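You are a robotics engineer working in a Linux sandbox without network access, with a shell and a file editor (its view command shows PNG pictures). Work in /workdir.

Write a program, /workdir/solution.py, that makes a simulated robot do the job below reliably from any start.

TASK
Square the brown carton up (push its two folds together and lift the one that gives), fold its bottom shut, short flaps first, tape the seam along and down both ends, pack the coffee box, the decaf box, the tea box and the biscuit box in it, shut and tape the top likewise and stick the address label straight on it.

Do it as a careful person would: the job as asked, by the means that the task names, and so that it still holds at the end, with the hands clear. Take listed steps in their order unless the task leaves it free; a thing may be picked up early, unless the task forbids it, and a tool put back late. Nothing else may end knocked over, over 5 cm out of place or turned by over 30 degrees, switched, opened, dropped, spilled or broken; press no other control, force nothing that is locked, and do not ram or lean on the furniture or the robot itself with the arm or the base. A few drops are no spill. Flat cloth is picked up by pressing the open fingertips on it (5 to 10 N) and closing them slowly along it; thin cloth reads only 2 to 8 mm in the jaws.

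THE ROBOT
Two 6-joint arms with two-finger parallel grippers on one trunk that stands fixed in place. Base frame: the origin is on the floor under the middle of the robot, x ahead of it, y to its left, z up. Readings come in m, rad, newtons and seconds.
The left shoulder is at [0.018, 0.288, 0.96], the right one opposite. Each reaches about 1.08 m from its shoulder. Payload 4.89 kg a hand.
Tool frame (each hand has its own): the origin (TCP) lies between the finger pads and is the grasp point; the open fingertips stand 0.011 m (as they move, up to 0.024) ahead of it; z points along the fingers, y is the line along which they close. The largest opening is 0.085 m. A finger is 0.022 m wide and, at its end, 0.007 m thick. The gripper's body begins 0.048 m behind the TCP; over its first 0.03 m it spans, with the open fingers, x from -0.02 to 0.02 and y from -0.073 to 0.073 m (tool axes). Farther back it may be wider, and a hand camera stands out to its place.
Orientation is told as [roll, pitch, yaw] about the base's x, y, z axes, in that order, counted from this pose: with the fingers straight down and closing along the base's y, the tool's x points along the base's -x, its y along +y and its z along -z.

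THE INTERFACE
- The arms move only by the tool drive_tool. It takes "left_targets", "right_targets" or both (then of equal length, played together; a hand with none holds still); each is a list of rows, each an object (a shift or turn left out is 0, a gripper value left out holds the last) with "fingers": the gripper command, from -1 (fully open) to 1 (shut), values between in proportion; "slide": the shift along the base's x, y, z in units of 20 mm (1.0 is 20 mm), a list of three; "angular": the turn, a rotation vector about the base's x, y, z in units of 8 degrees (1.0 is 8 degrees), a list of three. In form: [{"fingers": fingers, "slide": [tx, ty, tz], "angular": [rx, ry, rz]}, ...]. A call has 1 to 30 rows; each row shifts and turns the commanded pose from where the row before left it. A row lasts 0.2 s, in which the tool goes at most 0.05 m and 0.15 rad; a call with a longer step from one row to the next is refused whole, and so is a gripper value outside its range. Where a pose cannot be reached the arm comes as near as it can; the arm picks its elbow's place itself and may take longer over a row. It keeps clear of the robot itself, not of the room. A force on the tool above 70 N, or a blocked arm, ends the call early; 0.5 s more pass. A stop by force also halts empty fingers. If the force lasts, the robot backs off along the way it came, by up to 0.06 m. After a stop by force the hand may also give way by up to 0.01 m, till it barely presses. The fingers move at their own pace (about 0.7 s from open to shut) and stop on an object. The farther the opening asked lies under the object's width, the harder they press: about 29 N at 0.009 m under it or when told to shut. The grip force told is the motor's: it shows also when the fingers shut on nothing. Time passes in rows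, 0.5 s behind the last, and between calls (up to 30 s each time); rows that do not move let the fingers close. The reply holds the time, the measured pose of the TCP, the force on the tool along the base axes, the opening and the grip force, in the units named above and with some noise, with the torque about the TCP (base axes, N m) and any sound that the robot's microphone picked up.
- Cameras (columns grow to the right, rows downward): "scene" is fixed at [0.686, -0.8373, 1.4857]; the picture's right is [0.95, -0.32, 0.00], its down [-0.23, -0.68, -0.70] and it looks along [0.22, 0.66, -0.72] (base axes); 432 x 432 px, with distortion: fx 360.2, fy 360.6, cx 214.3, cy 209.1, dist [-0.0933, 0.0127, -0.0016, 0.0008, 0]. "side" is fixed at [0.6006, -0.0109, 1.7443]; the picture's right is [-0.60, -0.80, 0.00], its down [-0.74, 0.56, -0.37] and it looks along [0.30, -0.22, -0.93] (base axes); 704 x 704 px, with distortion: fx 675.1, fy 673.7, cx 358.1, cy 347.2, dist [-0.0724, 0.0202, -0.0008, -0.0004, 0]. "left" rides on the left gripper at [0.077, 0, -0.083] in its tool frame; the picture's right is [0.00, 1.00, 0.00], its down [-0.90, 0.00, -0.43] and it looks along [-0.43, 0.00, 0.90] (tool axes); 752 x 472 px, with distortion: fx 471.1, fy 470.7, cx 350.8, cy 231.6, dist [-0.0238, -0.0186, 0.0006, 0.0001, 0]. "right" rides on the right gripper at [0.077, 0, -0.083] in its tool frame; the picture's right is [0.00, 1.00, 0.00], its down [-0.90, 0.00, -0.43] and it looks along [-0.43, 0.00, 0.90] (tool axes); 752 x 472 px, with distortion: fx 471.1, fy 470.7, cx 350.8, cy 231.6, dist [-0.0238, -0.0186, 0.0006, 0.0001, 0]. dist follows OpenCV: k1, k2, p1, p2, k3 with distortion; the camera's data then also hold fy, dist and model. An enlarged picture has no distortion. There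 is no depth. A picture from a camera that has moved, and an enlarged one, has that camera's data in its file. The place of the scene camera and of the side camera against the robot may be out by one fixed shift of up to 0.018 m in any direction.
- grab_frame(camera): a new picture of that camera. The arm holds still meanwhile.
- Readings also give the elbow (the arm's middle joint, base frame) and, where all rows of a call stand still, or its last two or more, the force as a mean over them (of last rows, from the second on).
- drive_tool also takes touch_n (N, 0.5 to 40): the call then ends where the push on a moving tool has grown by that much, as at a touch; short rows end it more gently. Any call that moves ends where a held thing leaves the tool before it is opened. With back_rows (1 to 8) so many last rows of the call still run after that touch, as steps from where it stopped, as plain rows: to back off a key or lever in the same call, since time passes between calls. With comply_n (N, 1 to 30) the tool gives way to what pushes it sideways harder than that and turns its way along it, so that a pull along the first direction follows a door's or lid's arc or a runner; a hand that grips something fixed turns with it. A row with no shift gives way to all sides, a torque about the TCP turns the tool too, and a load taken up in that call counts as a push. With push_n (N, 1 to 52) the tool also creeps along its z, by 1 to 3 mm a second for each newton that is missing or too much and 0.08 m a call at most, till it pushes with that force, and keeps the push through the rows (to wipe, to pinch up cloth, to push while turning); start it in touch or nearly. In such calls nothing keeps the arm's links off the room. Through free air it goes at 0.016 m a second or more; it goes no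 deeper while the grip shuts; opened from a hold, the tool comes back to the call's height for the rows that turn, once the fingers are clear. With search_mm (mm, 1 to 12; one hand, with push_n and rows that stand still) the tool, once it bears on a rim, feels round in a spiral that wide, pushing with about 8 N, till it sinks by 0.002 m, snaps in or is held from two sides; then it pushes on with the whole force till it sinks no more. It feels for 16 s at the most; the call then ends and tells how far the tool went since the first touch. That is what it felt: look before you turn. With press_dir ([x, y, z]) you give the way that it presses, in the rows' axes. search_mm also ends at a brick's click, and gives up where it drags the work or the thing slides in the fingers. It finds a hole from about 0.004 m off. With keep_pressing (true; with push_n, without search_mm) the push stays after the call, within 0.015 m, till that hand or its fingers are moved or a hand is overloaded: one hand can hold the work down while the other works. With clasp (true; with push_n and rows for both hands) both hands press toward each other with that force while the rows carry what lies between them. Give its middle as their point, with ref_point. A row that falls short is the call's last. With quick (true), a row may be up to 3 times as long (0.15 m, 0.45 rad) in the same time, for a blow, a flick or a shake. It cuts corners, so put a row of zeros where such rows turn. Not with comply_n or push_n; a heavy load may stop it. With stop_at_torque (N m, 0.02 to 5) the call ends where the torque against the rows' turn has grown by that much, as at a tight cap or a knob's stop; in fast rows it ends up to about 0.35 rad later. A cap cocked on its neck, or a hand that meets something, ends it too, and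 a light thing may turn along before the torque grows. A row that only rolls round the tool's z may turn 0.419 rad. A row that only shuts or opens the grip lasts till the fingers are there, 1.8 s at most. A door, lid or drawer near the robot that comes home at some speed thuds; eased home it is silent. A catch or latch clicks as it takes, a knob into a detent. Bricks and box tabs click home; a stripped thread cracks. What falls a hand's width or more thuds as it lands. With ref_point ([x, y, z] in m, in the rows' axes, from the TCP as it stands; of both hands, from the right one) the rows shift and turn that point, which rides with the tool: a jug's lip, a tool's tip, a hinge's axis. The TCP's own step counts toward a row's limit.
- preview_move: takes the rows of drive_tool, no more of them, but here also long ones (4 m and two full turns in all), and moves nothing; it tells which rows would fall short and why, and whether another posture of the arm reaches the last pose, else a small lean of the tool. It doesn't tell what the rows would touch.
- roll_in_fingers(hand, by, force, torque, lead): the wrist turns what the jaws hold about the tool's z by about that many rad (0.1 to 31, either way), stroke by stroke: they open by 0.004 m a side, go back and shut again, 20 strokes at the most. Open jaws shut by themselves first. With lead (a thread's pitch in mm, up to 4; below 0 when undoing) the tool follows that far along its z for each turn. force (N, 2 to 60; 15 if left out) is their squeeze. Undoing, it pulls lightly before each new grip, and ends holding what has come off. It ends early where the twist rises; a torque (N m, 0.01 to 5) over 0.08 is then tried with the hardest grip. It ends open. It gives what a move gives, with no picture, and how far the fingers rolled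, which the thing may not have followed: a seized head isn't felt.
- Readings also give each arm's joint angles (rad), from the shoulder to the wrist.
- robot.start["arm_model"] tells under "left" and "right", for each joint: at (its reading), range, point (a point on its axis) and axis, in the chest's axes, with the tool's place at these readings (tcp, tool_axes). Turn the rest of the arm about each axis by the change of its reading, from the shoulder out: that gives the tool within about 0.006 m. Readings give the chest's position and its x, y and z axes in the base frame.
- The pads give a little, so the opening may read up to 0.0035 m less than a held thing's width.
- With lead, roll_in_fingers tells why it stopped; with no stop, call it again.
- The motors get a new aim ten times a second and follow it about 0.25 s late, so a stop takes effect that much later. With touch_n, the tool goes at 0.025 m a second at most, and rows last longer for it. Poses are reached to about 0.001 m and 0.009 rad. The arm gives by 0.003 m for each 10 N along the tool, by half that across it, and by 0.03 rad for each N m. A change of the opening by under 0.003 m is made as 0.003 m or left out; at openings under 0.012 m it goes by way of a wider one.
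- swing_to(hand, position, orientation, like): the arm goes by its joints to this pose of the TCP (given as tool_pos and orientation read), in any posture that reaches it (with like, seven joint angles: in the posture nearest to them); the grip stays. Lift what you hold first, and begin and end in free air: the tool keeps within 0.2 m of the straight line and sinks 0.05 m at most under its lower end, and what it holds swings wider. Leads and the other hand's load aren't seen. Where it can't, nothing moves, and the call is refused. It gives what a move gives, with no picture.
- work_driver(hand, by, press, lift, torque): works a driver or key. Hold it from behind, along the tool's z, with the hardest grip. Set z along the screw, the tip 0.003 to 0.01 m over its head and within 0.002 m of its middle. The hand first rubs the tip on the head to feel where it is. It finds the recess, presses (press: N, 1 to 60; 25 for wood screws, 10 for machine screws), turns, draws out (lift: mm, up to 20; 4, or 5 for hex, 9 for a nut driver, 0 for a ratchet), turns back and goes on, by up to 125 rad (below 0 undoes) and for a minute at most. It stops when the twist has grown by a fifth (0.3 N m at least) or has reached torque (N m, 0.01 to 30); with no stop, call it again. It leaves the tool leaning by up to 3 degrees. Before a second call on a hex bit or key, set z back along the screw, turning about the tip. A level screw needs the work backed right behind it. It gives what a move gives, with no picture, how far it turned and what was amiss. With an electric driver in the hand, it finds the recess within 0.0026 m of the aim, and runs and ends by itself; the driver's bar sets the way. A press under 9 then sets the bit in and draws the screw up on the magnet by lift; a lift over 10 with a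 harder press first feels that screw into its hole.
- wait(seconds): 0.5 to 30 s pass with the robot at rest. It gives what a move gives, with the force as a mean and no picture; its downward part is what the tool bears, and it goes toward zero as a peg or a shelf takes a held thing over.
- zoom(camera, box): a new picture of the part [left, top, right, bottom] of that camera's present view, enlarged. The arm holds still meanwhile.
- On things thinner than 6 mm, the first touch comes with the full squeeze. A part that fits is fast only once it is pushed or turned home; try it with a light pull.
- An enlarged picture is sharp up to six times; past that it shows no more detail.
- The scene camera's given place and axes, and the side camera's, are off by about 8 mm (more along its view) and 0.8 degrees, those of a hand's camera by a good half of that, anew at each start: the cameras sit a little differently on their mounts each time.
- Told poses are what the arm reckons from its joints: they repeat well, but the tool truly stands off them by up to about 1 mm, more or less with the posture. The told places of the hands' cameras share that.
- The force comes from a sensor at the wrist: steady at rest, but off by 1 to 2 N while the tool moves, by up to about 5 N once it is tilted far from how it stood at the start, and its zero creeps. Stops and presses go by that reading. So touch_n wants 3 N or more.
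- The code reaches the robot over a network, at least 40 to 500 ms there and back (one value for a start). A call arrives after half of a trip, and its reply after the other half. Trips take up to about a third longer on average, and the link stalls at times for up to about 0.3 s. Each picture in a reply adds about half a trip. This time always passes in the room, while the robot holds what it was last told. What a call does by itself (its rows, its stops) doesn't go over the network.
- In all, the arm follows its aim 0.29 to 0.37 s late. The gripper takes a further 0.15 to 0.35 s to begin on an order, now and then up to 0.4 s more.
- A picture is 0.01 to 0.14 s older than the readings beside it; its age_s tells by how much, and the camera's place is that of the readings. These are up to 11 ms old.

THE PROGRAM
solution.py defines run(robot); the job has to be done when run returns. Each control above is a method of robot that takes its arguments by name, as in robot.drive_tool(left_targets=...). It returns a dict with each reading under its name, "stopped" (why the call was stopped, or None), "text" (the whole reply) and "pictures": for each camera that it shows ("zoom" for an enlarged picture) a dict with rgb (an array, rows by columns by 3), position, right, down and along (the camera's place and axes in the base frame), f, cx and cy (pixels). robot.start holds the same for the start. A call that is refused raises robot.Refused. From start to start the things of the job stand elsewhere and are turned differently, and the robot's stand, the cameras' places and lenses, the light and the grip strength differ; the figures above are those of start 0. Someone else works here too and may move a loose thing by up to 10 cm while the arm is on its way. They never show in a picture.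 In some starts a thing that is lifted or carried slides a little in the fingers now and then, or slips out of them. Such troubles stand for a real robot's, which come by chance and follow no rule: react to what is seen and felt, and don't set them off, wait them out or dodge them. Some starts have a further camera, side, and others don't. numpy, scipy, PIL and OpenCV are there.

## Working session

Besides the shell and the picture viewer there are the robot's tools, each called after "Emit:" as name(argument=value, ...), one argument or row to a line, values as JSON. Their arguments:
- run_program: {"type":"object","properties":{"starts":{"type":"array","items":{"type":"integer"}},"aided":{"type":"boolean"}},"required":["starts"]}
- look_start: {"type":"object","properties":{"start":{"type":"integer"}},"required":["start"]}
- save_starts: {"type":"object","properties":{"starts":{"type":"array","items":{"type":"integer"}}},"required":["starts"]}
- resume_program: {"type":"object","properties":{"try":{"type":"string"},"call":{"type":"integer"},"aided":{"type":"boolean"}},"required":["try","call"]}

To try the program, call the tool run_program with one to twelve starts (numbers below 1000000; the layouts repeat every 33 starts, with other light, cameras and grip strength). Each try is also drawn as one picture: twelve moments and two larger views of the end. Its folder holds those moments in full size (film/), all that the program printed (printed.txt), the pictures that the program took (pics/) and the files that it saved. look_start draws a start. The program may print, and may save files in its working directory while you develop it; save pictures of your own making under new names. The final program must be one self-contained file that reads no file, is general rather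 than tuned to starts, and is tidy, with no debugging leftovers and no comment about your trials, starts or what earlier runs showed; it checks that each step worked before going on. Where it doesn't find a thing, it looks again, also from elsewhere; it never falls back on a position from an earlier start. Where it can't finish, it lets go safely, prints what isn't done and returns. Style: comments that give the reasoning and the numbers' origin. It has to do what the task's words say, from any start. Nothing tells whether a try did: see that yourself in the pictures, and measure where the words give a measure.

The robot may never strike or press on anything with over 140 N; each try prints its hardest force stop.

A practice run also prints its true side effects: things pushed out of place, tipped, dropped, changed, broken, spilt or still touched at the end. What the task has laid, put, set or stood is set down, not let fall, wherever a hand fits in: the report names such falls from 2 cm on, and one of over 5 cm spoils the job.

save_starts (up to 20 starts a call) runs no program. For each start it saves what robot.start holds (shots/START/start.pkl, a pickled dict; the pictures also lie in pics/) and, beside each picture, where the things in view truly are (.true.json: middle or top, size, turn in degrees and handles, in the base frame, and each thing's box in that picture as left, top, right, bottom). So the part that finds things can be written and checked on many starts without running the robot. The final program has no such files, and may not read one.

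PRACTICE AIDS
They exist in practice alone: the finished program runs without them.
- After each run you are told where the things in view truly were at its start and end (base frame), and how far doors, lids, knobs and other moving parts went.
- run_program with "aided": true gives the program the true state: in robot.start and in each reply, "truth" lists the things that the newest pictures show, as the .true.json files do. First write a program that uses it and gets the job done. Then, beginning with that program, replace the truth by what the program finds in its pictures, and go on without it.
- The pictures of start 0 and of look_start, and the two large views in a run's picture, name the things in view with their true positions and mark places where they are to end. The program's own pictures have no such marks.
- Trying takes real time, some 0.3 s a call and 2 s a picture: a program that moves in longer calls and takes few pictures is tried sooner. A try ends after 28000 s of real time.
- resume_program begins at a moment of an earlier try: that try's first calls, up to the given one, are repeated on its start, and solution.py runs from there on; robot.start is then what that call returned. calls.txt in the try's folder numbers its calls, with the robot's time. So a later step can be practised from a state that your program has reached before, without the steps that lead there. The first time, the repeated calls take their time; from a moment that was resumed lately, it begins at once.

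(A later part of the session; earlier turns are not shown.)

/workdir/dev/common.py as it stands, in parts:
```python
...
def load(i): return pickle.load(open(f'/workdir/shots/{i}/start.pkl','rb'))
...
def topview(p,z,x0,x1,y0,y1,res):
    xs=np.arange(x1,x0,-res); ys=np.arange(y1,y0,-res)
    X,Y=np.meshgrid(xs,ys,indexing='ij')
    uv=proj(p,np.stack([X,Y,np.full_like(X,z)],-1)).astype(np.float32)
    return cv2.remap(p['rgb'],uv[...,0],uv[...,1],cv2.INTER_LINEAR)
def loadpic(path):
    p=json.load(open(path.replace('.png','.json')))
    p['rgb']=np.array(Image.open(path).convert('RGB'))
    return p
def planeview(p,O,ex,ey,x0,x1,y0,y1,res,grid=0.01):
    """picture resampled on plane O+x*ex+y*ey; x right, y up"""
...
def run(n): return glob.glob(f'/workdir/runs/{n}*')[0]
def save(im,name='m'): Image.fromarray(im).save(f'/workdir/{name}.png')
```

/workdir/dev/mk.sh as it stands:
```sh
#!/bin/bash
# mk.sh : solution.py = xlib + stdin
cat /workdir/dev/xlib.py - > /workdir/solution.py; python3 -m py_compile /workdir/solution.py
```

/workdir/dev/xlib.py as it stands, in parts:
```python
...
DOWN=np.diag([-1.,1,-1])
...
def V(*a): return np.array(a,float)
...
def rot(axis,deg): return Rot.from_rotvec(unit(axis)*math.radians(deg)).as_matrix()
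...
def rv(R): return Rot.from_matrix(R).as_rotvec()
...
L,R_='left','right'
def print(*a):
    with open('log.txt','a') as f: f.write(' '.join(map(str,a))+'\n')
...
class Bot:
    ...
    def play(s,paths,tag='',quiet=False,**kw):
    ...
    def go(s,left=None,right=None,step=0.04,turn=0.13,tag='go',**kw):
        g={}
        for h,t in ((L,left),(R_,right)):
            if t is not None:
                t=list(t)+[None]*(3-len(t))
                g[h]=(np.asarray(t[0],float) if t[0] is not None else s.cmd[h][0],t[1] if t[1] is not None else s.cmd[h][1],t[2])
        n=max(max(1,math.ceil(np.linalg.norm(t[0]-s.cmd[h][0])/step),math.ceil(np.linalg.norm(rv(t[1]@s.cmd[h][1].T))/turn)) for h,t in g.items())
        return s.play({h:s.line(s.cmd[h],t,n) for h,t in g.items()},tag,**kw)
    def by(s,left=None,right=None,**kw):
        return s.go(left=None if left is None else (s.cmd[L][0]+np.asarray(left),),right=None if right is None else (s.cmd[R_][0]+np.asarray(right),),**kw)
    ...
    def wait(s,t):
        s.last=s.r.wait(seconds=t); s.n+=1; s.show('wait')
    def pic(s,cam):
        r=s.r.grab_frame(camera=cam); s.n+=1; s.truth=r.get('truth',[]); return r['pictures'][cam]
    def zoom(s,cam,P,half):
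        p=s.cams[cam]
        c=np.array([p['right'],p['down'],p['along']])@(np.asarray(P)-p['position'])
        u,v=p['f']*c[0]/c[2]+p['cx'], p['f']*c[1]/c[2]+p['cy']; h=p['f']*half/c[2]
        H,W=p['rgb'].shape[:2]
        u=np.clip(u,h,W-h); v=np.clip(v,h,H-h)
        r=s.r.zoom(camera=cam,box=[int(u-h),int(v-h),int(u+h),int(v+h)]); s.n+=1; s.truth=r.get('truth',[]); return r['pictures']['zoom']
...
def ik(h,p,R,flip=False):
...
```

View /workdir/m.png

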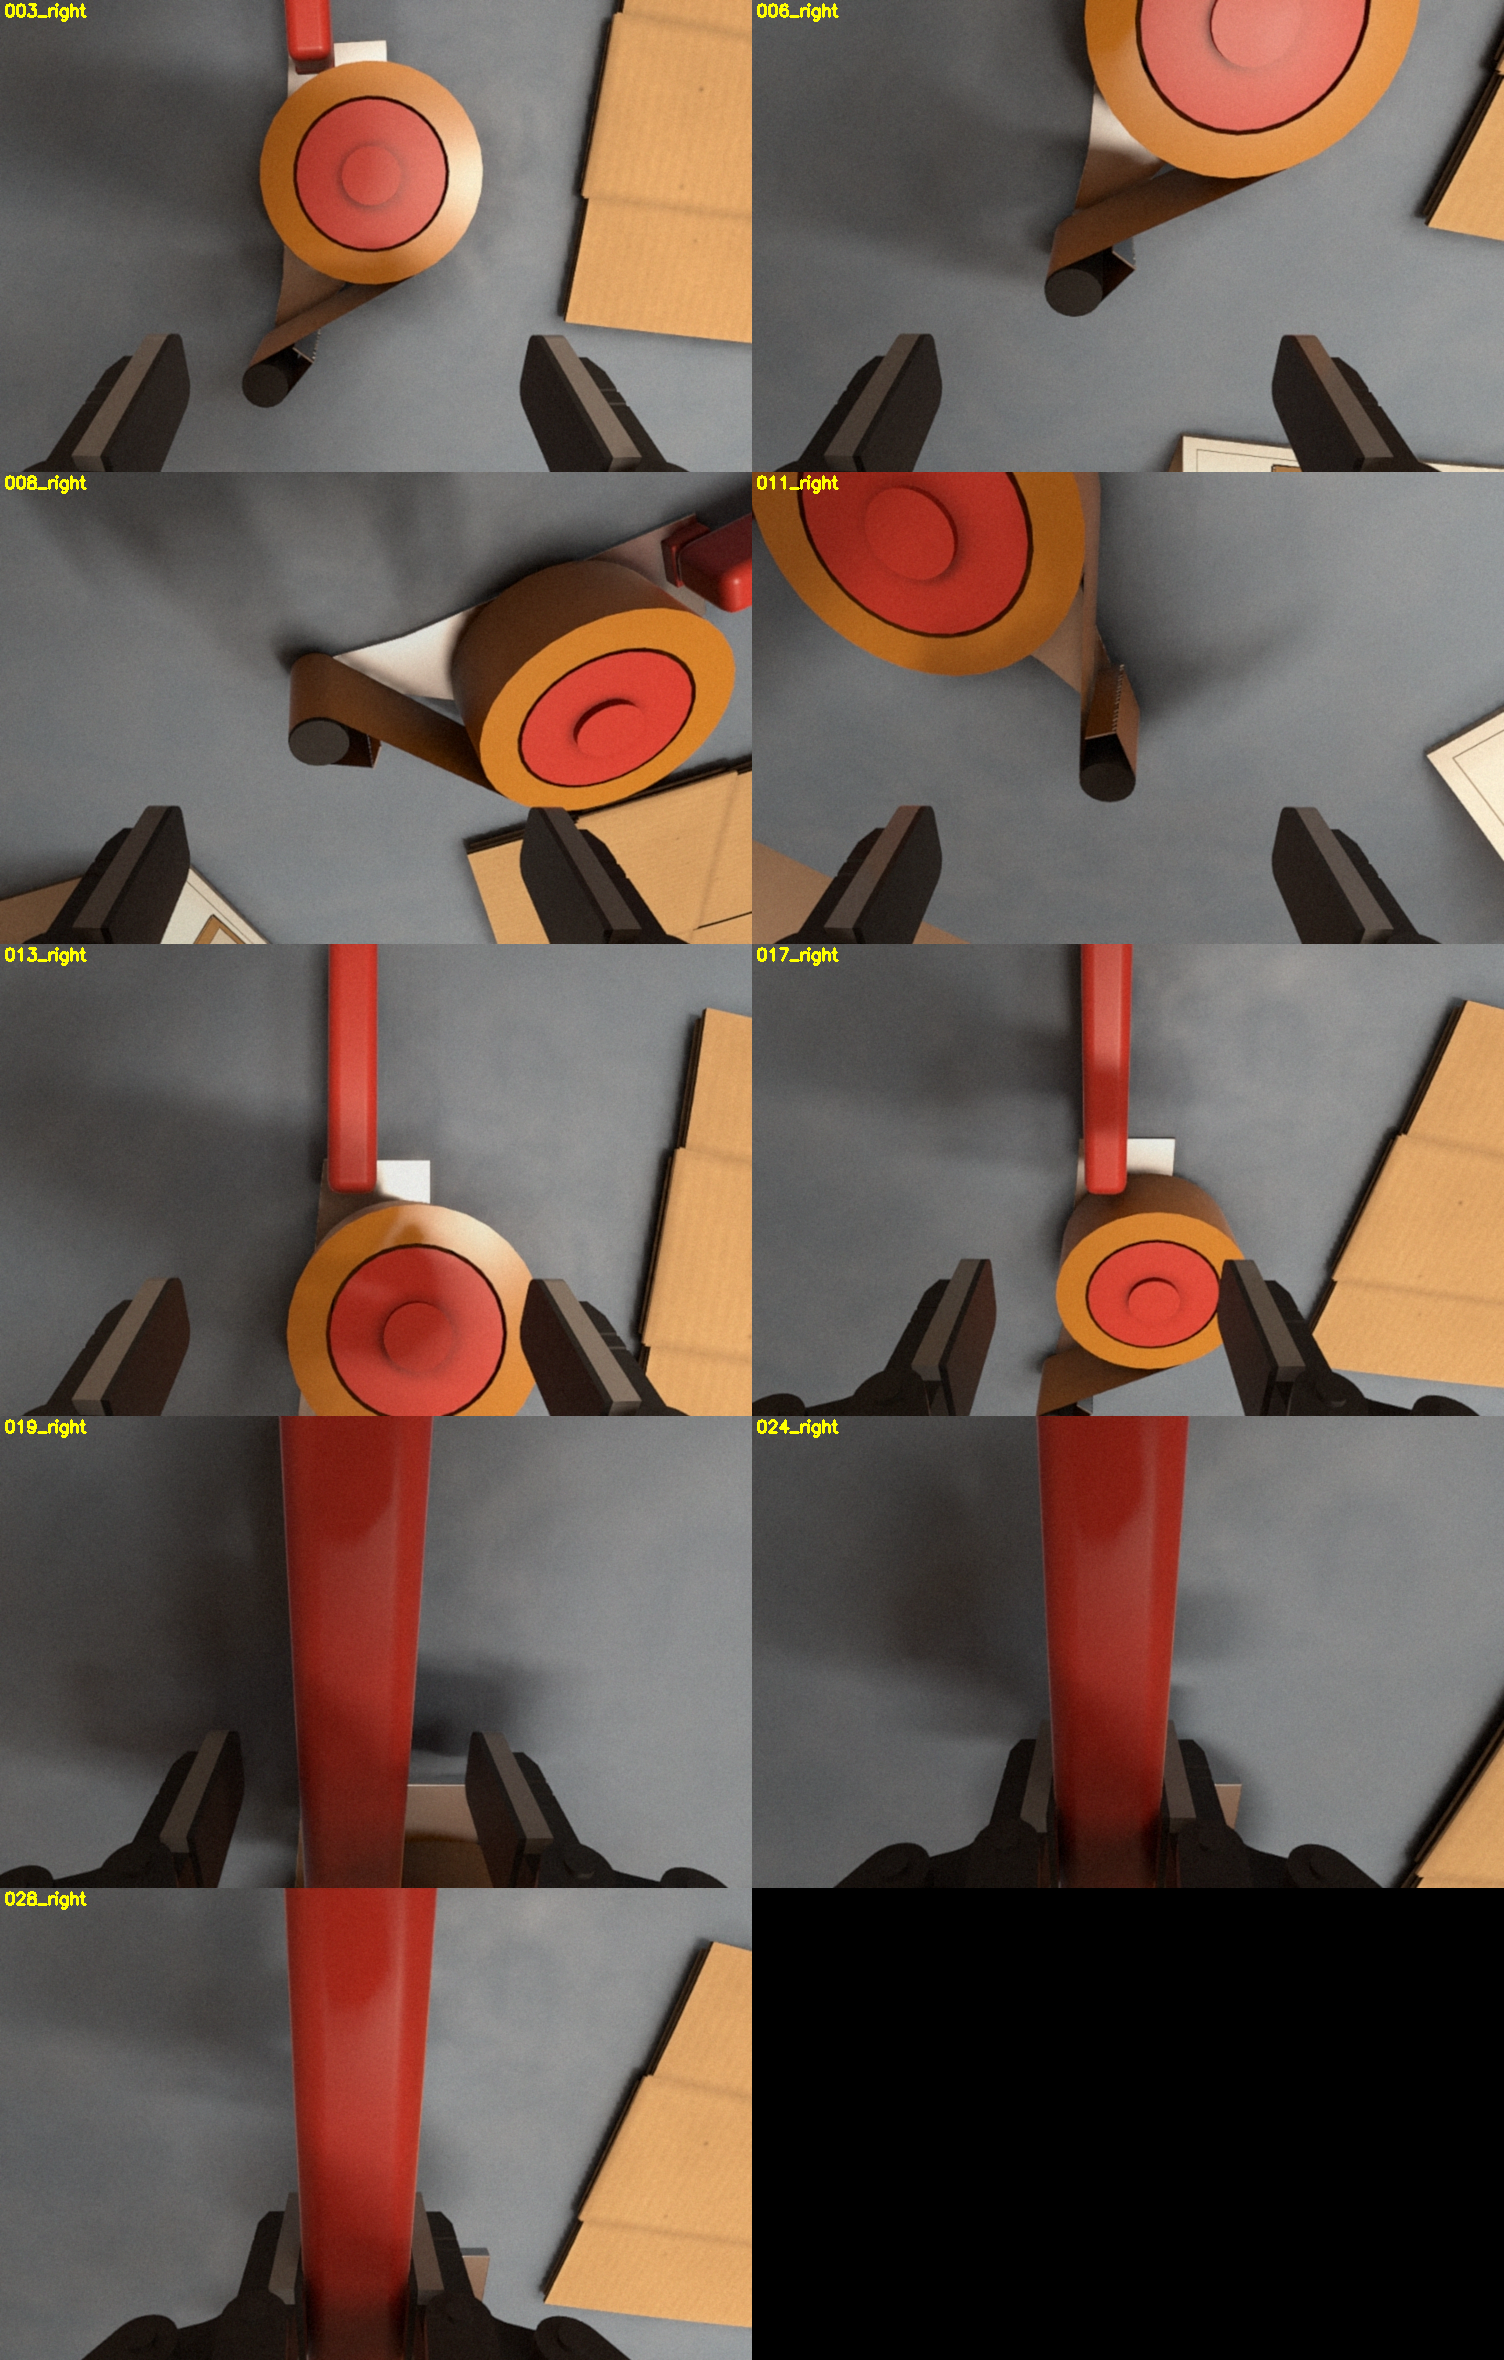

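```bash
cd /workdir && python3 - <<'E'
import sys; sys.path.insert(0,'dev')
from common import *
import math
r=run('013')
G=np.array([0.700,-0.639,0]); a=math.radians(10); gx=np.array([math.cos(a),math.sin(a),0]); gy=np.array([-gx[1],gx[0],0])
ims=[]
for n in ('003','006','008','011'):
    p=loadpic(f'{r}/pics/{n}_right.png')
    im=planeview(p,G+[0,0,0.794],gx,gy,0.2,0.275,-0.06,0.015,0.0002)
    ims.append(np.clip((im/255.)**0.55*255,0,255).astype(np.uint8))
save(np.hstack(ims))
E
```

```text
(no output)
```

View /workdir/m.png

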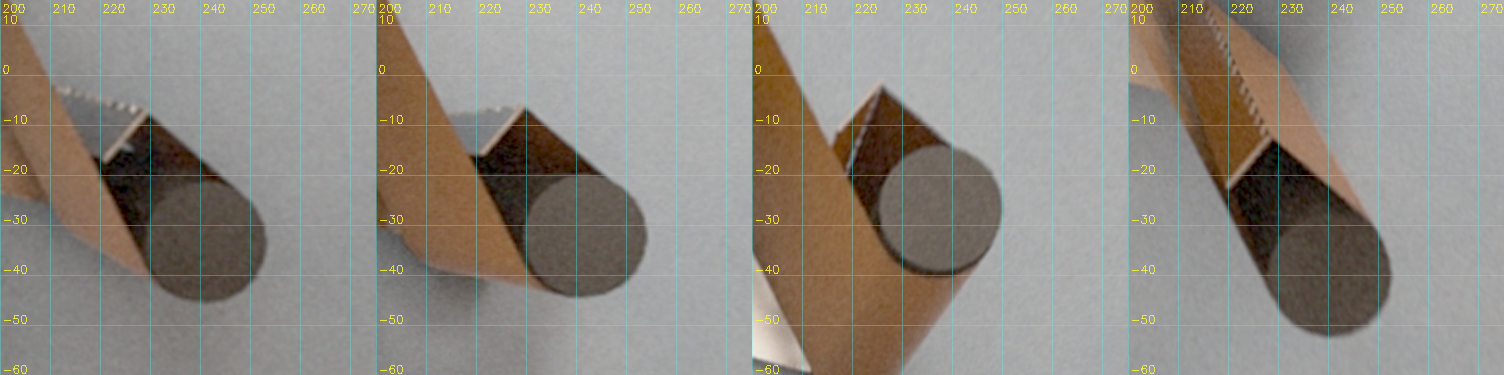

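```bash
cd /workdir
dev/mk.sh <<'E'
def gun(C,al,tcp=V(0.0383,0,0.0035),d=Y):
    a=math.radians(al); gx=-Z*math.cos(a)+d*math.sin(a); gy=-Z*math.sin(a)-d*math.cos(a); gz=np.cross(gx,gy)
    Gm=np.c_[gx,gy,gz]
    return (C+Gm@(tcp-V(0.241,-0.033,0)),np.c_[-gx,gy,-gz])
def run(robot):
    b=Bot(robot); b.cams={c:robot.grab_frame(camera=c)['pictures'][c] for c in('side','scene')}
    b.go(left=(V(0.70,-0.12,0.85),rot(X,-25)@DOWN,0),right=(V(0.72,-0.55,1.1),))
    b.by(left=-Z*0.1,touch_n=5,step=0.01); b.by(left=-Z*0.005)
    C=V(0.80,-0.44,0.82)
    p,R=gun(C,-30); print(ik(R_,p,R)['q'])
    R0=b.cmd[R_][1]
    for t in (0.33,0.66):
        Rm=rot(Y,-90*t)@rot(Z,10+(150-10)*t*1)@DOWN
        print(ik(R_,V(0.72,-0.55,1.1),Rm)['q'])
    sg=np.sign(ik(R_,p,R)['q'][5])
    for yaw in (150,-150):
        if abs(rv(rot(Y,-90)@rot(Z,yaw)@DOWN@R.T)).sum()<0.1: break
    print(yaw)
    b.play({R_:[(V(0.72,-0.55,1.1)*(1-t)+(p+Z*0.1)*t,rot(Y,-90*t)@rot(Z,10+(yaw-10)*t)@DOWN) for t in np.linspace(0,1,30)[1:]]})
    b.go(right=(p,R)); b.wait(1); print(b.last['right_ft_torque'],b.last['right_joint angles']); b.pic('scene')
    b.by(right=-Z*0.08,touch_n=3,step=0.01)
    def look(): print('  T',b.last['right_ft_torque']); b.zoom('scene',V(0.8,-0.38,0.79),0.13)
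    look()
    b.by(right=-Z*0.002); look()
    for i in range(4):
        b.by(right=Y*0.025,step=0.005); print('  T',b.last['right_ft_torque'])
    look()
    b.by(right=Z*0.03+Y*0.03,step=0.005); look()
    b.by(right=-Z*0.03+Y*0.01,step=0.005); look()
E
```

```text
(no output)
```

Emit:
resume_program(
  try="013_start15",
  call=24,
  aided=true,
)

```text
start 15: the program ran to its end; ended at 68 s after 22 calls; force stops 0; side effects: parcel left bottom is still touched; parcel gun is still touched; picture: runs/014_start15/film.png
truly, at the start (base frame, m): brown carton middle [0.77, -0.205, 0.742], turned -90.0 degrees; coffee box middle [0.757, 0.027, 0.761], turned 16.0 degrees; brown carton inside top [0.725, -0.205, 0.818], turned -90.0 degrees; decaf box middle [0.642, 0.18, 0.761], turned -93.0 degrees; tea box middle [0.763, 0.136, 0.76], turned 19.0 degrees; biscuit box middle [0.95, -0.104, 0.759], turned 96.0 degrees; address label middle [0.933, 0.02, 0.815], turned -90.0 degrees; brown carton back bottom flap middle [0.681, -0.355, 0.751], turned to 0.0 degrees (shut 90.0, open 0.0); brown carton back wall middle [0.77, -0.355, 0.751], turned to 178.0 degrees (shut 90.0, open 0.0); brown carton right bottom flap middle [0.685, -0.39, 0.744], turned to -0.0 degrees (shut 90.0, open 0.0); brown carton right wall middle [0.77, -0.39, 0.744], turned to 2.0 degrees (shut 90.0, open 0.0); brown carton back top flap middle [0.859, -0.355, 0.751], turned to 0.0 degrees (shut 90.0, open 0.0); brown carton front bottom flap middle [0.681, -0.205, 0.742], turned to 0.0 degrees (shut 90.0, open 0.0); brown carton left bottom flap middle [0.685, -0.17, 0.748], turned to 0.0 degrees (shut 90.0, open 0.0); brown carton left wall middle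 [0.77, -0.17, 0.748], turned to 2.0 degrees (shut 90.0, open 0.0); brown carton front top flap middle [0.859, -0.205, 0.742], turned to 0.0 degrees (shut 90.0, open 0.0)
truly, at the end (base frame, m): brown carton middle [0.77, -0.205, 0.742], turned -90.0 degrees; coffee box middle [0.757, 0.027, 0.761], turned 16.0 degrees; brown carton inside top [0.726, -0.205, 0.818], turned -90.0 degrees; decaf box middle [0.642, 0.18, 0.761], turned -93.0 degrees; tea box middle [0.763, 0.136, 0.76], turned 19.0 degrees; biscuit box middle [0.95, -0.104, 0.759], turned 96.0 degrees; address label middle [0.933, 0.02, 0.815], turned -90.0 degrees; brown carton left bottom flap middle [0.685, -0.17, 0.748], turned to 0.4 degrees (shut 90.0, open 0.0); red tape gun middle [0.798, -0.27, 0.912], turned -91.0 degrees; brown carton left wall middle [0.77, -0.17, 0.748], turned to 2.0 degrees (shut 90.0, open 0.0); brown carton front bottom flap middle [0.681, -0.205, 0.742], turned to -0.0 degrees (shut 90.0, open 0.0); brown carton left top flap middle [0.855, -0.17, 0.748], turned to 0.0 degrees (shut 90.0, open 0.0); brown carton front top flap middle [0.859, -0.205, 0.742], turned to 0.0 degrees (shut 90.0, open 0.0); brown carton back bottom flap middle [0.681, -0.355, 0.751], turned to 0.0 degrees (shut 90.0, open 0.0); brown carton back wall middle [0.77, -0.355, 0.751], turned to 178.0 degrees (shut 90.0, open 0.0); brown carton back top flap middle [0.859, -0.355, 0.751], turned to 0.0 degrees (shut 90.0, open 0.0)
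truly, parts that move: brown carton back bottom flap turns from 90 (shut) to 0 (open) degrees: 0 at the start, 0 to 0 on the way, 0 at the end; brown carton back wall turns from 90 (shut) to 0 (open) degrees: 178 at the start, 178 to 178 on the way, 178 at the end; brown carton right bottom flap turns from 90 (shut) to 0 (open) degrees: -0 at the start, -0 to -0 on the way, -0 at the end; brown carton right wall turns from 90 (shut) to 0 (open) degrees: 2 at the start, 2 to 2 on the way, 2 at the end; brown carton back top flap turns from 90 (shut) to 0 (open) degrees: 0 at the start, 0 to 0 on the way, 0 at the end; brown carton front bottom flap turns from 90 (shut) to 0 (open) degrees: 0 at the start, 0 to 0 on the way, -0 at the end; brown carton left bottom flap turns from 90 (shut) to 0 (open) degrees: 0 at the start, 0 to 0.4 on the way, 0.4 at the end; brown carton left wall turns from 90 (shut) to 0 (open) degrees: 2 at the start, 2 to 2 on the way, 2 at the end
```

```bash
cd /workdir && python3 dev/mont.py last 3 380 25-99 && dev/l 40
```

```text
/workdir/runs/014_start15 9
/workdir/runs/014_start15/
[1] go t=35.8 | L p=[ 0.7001 -0.1199  0.8502] e=[0 0 0] F=[0.2 0.  0.2] w=0.0 | R p=[ 0.7197 -0.5502  1.1004] e=[0 0 0] F=[ 0.5  0.  -4.5] w=0.0219
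[2] go t=39.9 | L p=[ 0.6995 -0.1198  0.7726] e=[ 0  0 23] F=[0.5 0.3 1.3] w=0.0
     >> ['stopped in row 9 (left hand): the force on the tool changed by as much as was asked; the commanded pose now li']
[3] go t=40.8 | L p=[ 0.6995 -0.1199  0.7718] e=[0 0 4] F=[-1.6  1.   8.1] w=0.0
[-0.1665  0.7844  1.8847  4.2399  1.4043  2.618 ]
[-0.4798  0.1766  1.6885  2.3336  1.34   -1.4054]
[-0.5693  0.1901  2.0281  3.1767  1.0883 -2.1022]
-150
[4]  t=47.5 | R p=[ 0.795  -0.3674  1.1125] e=[-2  0  0] F=[ 1.3 -1.7 -4.5] w=0.0219
[5] go t=48.8 | R p=[ 0.7952 -0.3671  1.0116] e=[-1  0  0] F=[ 1.3 -1.6 -4.1] w=0.0219
[6] wait t=50.3 | L p=[ 0.6998 -0.1199  0.7718] e=[0 0 4] F=[-0.8  0.7  8.2] w=0.0 | R p=[ 0.7952 -0.3672  1.0118] e=[-1  0  0] F=[ 1.6 -1.7 -3.8] w=0.0219
[0.3, 0.06, 0.19] [-0.169, 0.785, 0.0, 1.887, 4.246, 1.396, 2.621]
[8] go t=53.9 | R p=[ 0.7952 -0.3678  0.952 ] e=[-1 -1 20] F=[ 1.7 -1.8 -3.9] w=0.0219
     >> ['stopped in row 7 (right hand): the force on the tool changed by as much as was asked; the commanded pose now l']
  T [0.26, -0.04, 0.19]
[10] go t=54.9 | R p=[ 0.7951 -0.3672  0.951 ] e=[0 1 1] F=[ 2.  -1.3  0. ] w=0.0219
  T [0.06, -0.17, 0.2]
[12] go t=56.9 | R p=[ 0.7951 -0.3424  0.9506] e=[0 0 1] F=[ 0.9 -2.3  1.9] w=0.0219
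  T [-0.31, -0.1, 0.13]
[13] go t=58.8 | R p=[ 0.795  -0.3172  0.9505] e=[0 1 1] F=[ 1.9 -2.7  2.9] w=0.0219
  T [-0.38, -0.14, 0.21]
[14] go t=60.7 | R p=[ 0.7954 -0.2921  0.9507] e=[0 1 1] F=[ 1.4 -2.9  3.1] w=0.0219
  T [-0.4, -0.09, 0.2]
[15] go t=62.6 | R p=[ 0.7951 -0.2667  0.9501] e=[0 1 0] F=[ 2.2 -3.2  3.4] w=0.0219
  T [-0.43, -0.05, 0.27]
  T [-0.43, -0.05, 0.27]
[17] go t=65.2 | R p=[ 0.795  -0.2368  0.9792] e=[ 0  1 -1] F=[ 1.7 -1.9 -4.9] w=0.0219
  T [0.3, -0.1, 0.2]
[19] go t=67.4 | R p=[ 0.795  -0.2271  0.9511] e=[0 1 1] F=[ 1.3 -1.   1.5] w=0.0219
  T [0.01, -0.05, 0.17]
```

View /workdir/m.png

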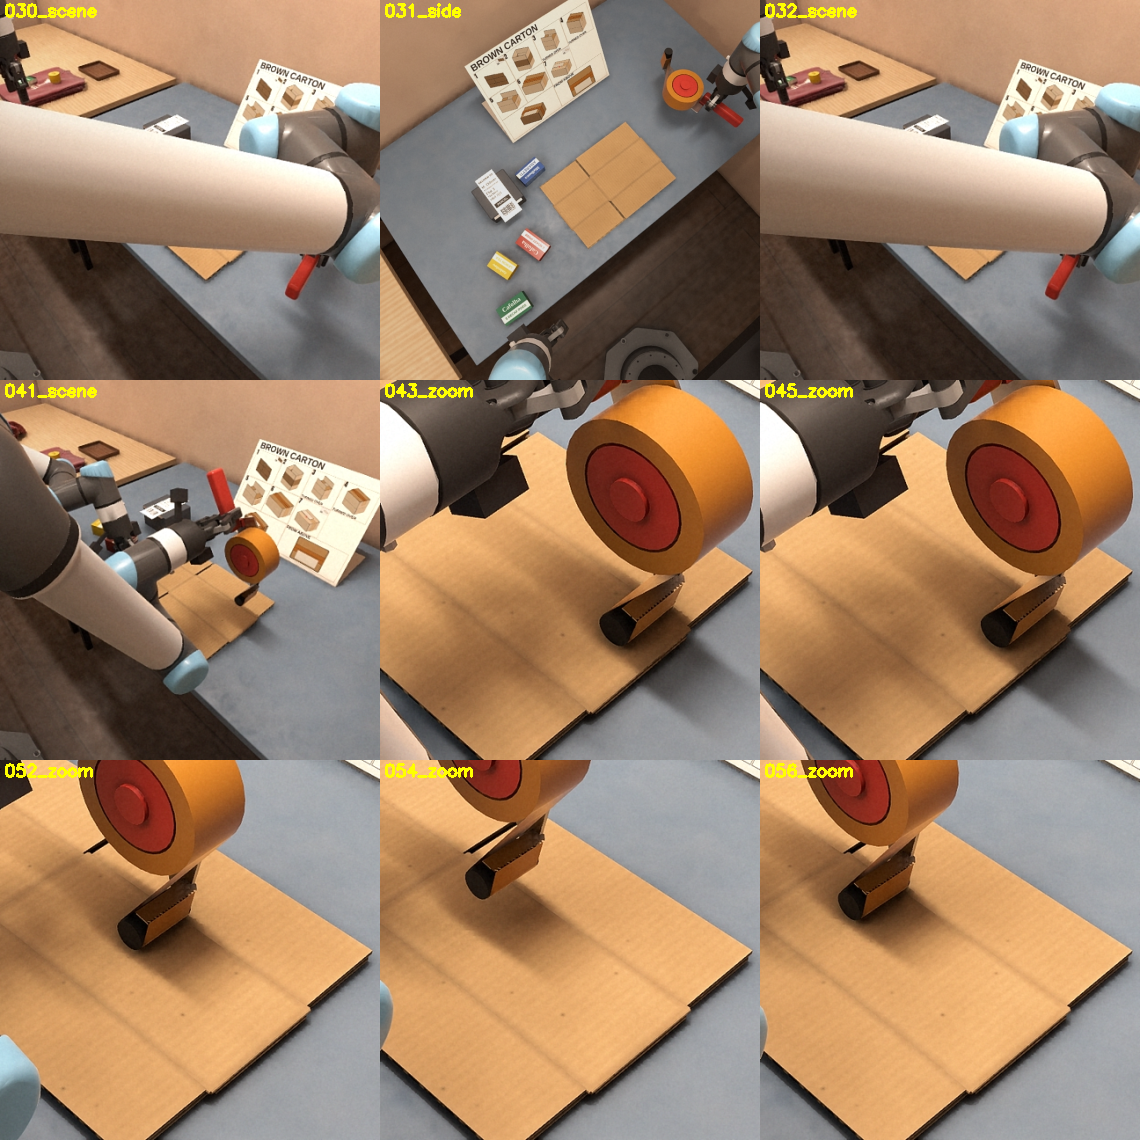

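```bash
cd /workdir && cat >> dev/xlib.py <<'E'
def gun(C,al,tcp=V(0.0383,0,0.0035),d=Y):
    a=math.radians(al); gx=-Z*math.cos(a)+d*math.sin(a); gy=-Z*math.sin(a)-d*math.cos(a); gz=np.cross(gx,gy)
    Gm=np.c_[gx,gy,gz]
    return (C+Gm@(tcp-V(0.241,-0.033,0)),np.c_[-gx,gy,-gz])
E
dev/mk.sh <<'E'
def run(robot):
    b=Bot(robot); b.cams={c:robot.grab_frame(camera=c)['pictures'][c] for c in('scene',)}
    def look(): print('  T',b.last['right_ft_torque']); b.zoom('scene',V(0.8,-0.38,0.78),0.10)
    b.by(right=Z*0.03)
    C=V(0.80,-0.43,0.79)
    b.go(right=gun(C,-10)); print(b.last['right_joint angles'])
    b.by(right=-Z*0.05,touch_n=3,step=0.01)
    b.by(right=-Z*0.007); b.wait(2); look()
    for i in range(2):
        b.by(right=Y*0.025,step=0.005); print('  T',b.last['right_ft_torque'])
    look()
    b.by(right=Z*0.03,step=0.005); look()
E
```

```text
(no output)
```

Emit:
resume_program(
  try="014_start15",
  call=46,
)

```text
start 15: the program ran to its end; ended at 82 s after 12 calls; force stops 0; side effects: parcel left bottom is still touched; parcel gun is still touched; picture: runs/015_start15/film.png
truly, at the start (base frame, m): brown carton middle [0.77, -0.205, 0.742], turned -90.0 degrees; coffee box middle [0.757, 0.027, 0.761], turned 16.0 degrees; brown carton inside top [0.725, -0.205, 0.818], turned -90.0 degrees; decaf box middle [0.642, 0.18, 0.761], turned -93.0 degrees; tea box middle [0.763, 0.136, 0.76], turned 19.0 degrees; biscuit box middle [0.95, -0.104, 0.759], turned 96.0 degrees; address label middle [0.933, 0.02, 0.815], turned -90.0 degrees; brown carton back bottom flap middle [0.681, -0.355, 0.751], turned to 0.0 degrees (shut 90.0, open 0.0); brown carton back wall middle [0.77, -0.355, 0.751], turned to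 178.0 degrees (shut 90.0, open 0.0); brown carton right bottom flap middle [0.685, -0.39, 0.744], turned to -0.0 degrees (shut 90.0, open 0.0); brown carton right wall middle [0.77, -0.39, 0.744], turned to 2.0 degrees (shut 90.0, open 0.0); brown carton back top flap middle [0.859, -0.355, 0.751], turned to 0.0 degrees (shut 90.0, open 0.0); brown carton front bottom flap middle [0.681, -0.205, 0.742], turned to 0.0 degrees (shut 90.0, open 0.0); brown carton left bottom flap middle [0.685, -0.17, 0.748], turned to 0.0 degrees (shut 90.0, open 0.0); brown carton left wall middle [0.77, -0.17, 0.748], turned to 2.0 degrees (shut 90.0, open 0.0); brown carton front top flap middle [0.859, -0.205, 0.742], turned to 0.0 degrees (shut 90.0, open 0.0)
truly, at the end (base frame, m): brown carton middle [0.77, -0.205, 0.742], turned -90.0 degrees; coffee box middle [0.757, 0.027, 0.761], turned 16.0 degrees; brown carton inside top [0.726, -0.205, 0.818], turned -90.0 degrees; decaf box middle [0.642, 0.18, 0.761], turned -93.0 degrees; tea box middle [0.763, 0.136, 0.76], turned 19.0 degrees; biscuit box middle [0.95, -0.104, 0.759], turned 96.0 degrees; address label middle [0.933, 0.02, 0.815], turned -90.0 degrees; brown carton left bottom flap middle [0.685, -0.17, 0.748], turned to 0.4 degrees (shut 90.0, open 0.0); red tape gun middle [0.801, -0.404, 0.936], turned -91.0 degrees; brown carton left wall middle [0.77, -0.17, 0.748], turned to 2.0 degrees (shut 90.0, open 0.0); brown carton front bottom flap middle [0.681, -0.205, 0.742], turned to -0.0 degrees (shut 90.0, open 0.0); brown carton left top flap middle [0.855, -0.17, 0.748], turned to 0.0 degrees (shut 90.0, open 0.0); brown carton front top flap middle [0.859, -0.205, 0.742], turned to 0.0 degrees (shut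 90.0, open 0.0); brown carton back bottom flap middle [0.681, -0.355, 0.751], turned to 0.0 degrees (shut 90.0, open 0.0); brown carton back wall middle [0.77, -0.355, 0.751], turned to 178.0 degrees (shut 90.0, open 0.0); brown carton right wall middle [0.77, -0.39, 0.744], turned to 2.0 degrees (shut 90.0, open 0.0)
truly, parts that move: brown carton back bottom flap turns from 90 (shut) to 0 (open) degrees: 0 at the start, 0 to 0 on the way, 0 at the end; brown carton back wall turns from 90 (shut) to 0 (open) degrees: 178 at the start, 178 to 178 on the way, 178 at the end; brown carton right bottom flap turns from 90 (shut) to 0 (open) degrees: -0 at the start, -0 to -0 on the way, -0 at the end; brown carton right wall turns from 90 (shut) to 0 (open) degrees: 2 at the start, 2 to 2 on the way, 2 at the end; brown carton back top flap turns from 90 (shut) to 0 (open) degrees: 0 at the start, 0 to 0 on the way, 0 at the end; brown carton front bottom flap turns from 90 (shut) to 0 (open) degrees: 0 at the start, -0.1 to 0 on the way, -0 at the end; brown carton left bottom flap turns from 90 (shut) to 0 (open) degrees: 0 at the start, 0 to 0.4 on the way, 0.4 at the end; brown carton left wall turns from 90 (shut) to 0 (open) degrees: 2 at the start, 2 to 2 on the way, 2 at the end
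```

```bash
cd /workdir && python3 dev/mont.py last 3 380 58-99 && dev/l 40
```

```text
/workdir/runs/015_start15 5
/workdir/runs/015_start15/
[1] go t=68.5 | R p=[ 0.7953 -0.2273  0.9792] e=[ 0  0 -2] F=[ 1.4 -2.  -4.6] w=0.0219
[2] go t=70.4 | R p=[ 0.7966 -0.4276  0.9939] e=[ 0  0 -1] F=[ 1.6 -1.3 -4.8] w=0.0219
[-0.291, 0.822, 0.0, 1.885, 4.28, 1.278, 2.967]
[3] go t=72.6 | R p=[ 0.797  -0.4269  0.9643] e=[ 0  0 19] F=[ 1.6 -1.6 -4.7] w=0.0219
     >> ['stopped in row 5 (right hand): the force on the tool changed by as much as was asked; the commanded pose now l']
[4] go t=73.5 | R p=[ 0.7967 -0.4267  0.9618] e=[0 0 4] F=[ 1.3 -1.9  6.8] w=0.0219
[5] wait t=76.1 | L p=[ 0.6999 -0.1198  0.7761] e=[0 0 4] F=[-0.2  0.1  6.3] w=0.0 | R p=[ 0.7968 -0.4272  0.9617] e=[0 0 4] F=[ 0.8 -1.1  6.9] w=0.0219
  T [0.27, 0.05, 0.14]
[7] go t=78.1 | R p=[ 0.7966 -0.4028  0.9624] e=[ 0 -1  5] F=[ 2.1 -3.7  7.8] w=0.0219
  T [-0.16, 0.08, 0.26]
[8] go t=80.0 | R p=[ 0.797  -0.3772  0.9632] e=[0 0 6] F=[ 1.9 -3.5  8.9] w=0.0219
  T [-0.22, 0.01, 0.21]
  T [-0.22, 0.01, 0.21]
[10] go t=82.2 | R p=[ 0.7974 -0.3773  0.9872] e=[0 0 0] F=[ 1.5 -1.8 -4.7] w=0.0219
  T [0.21, -0.08, 0.18]
```

View /workdir/m.png

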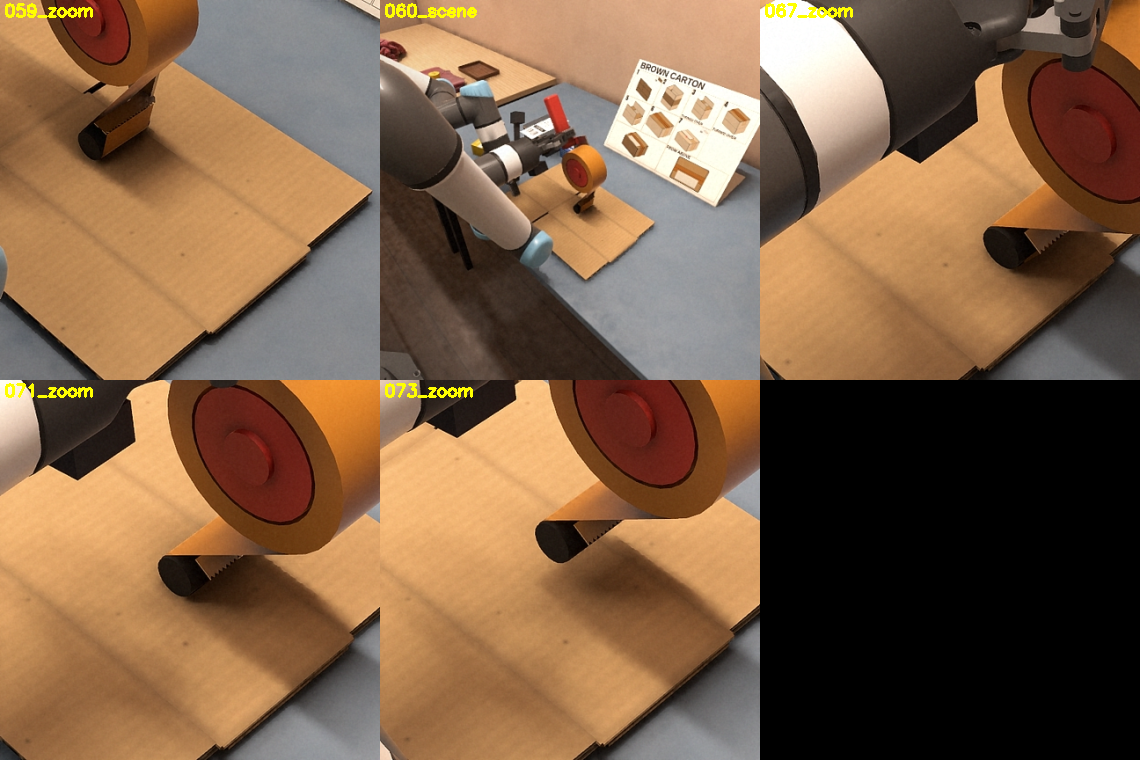

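```bash
cd /workdir
python3 - <<'E'
import sys; sys.path.insert(0,'dev')
from common import *
ims=[]
for s in range(33):
    st=load(s); p=st['pictures']['side']
    im=topview(p,0.74,0.4,1.25,-0.85,0.5,0.005).copy()
    for x in (0.5,0.6,0.7,0.8):
        v=int((1.25-x)/0.005); im[v,::4]=(0,255,255)
    im[::4,int(0.5/0.005)]=(0,255,255)
    cv2.putText(im,str(s),(3,14),0,0.5,(255,255,255),2)
    ims.append(im)
ims+= [ims[0]*0]*3
save(np.vstack([np.hstack(ims[i:i+6]) for i in range(0,36,6)]))
E
```

```text
(no output)
```

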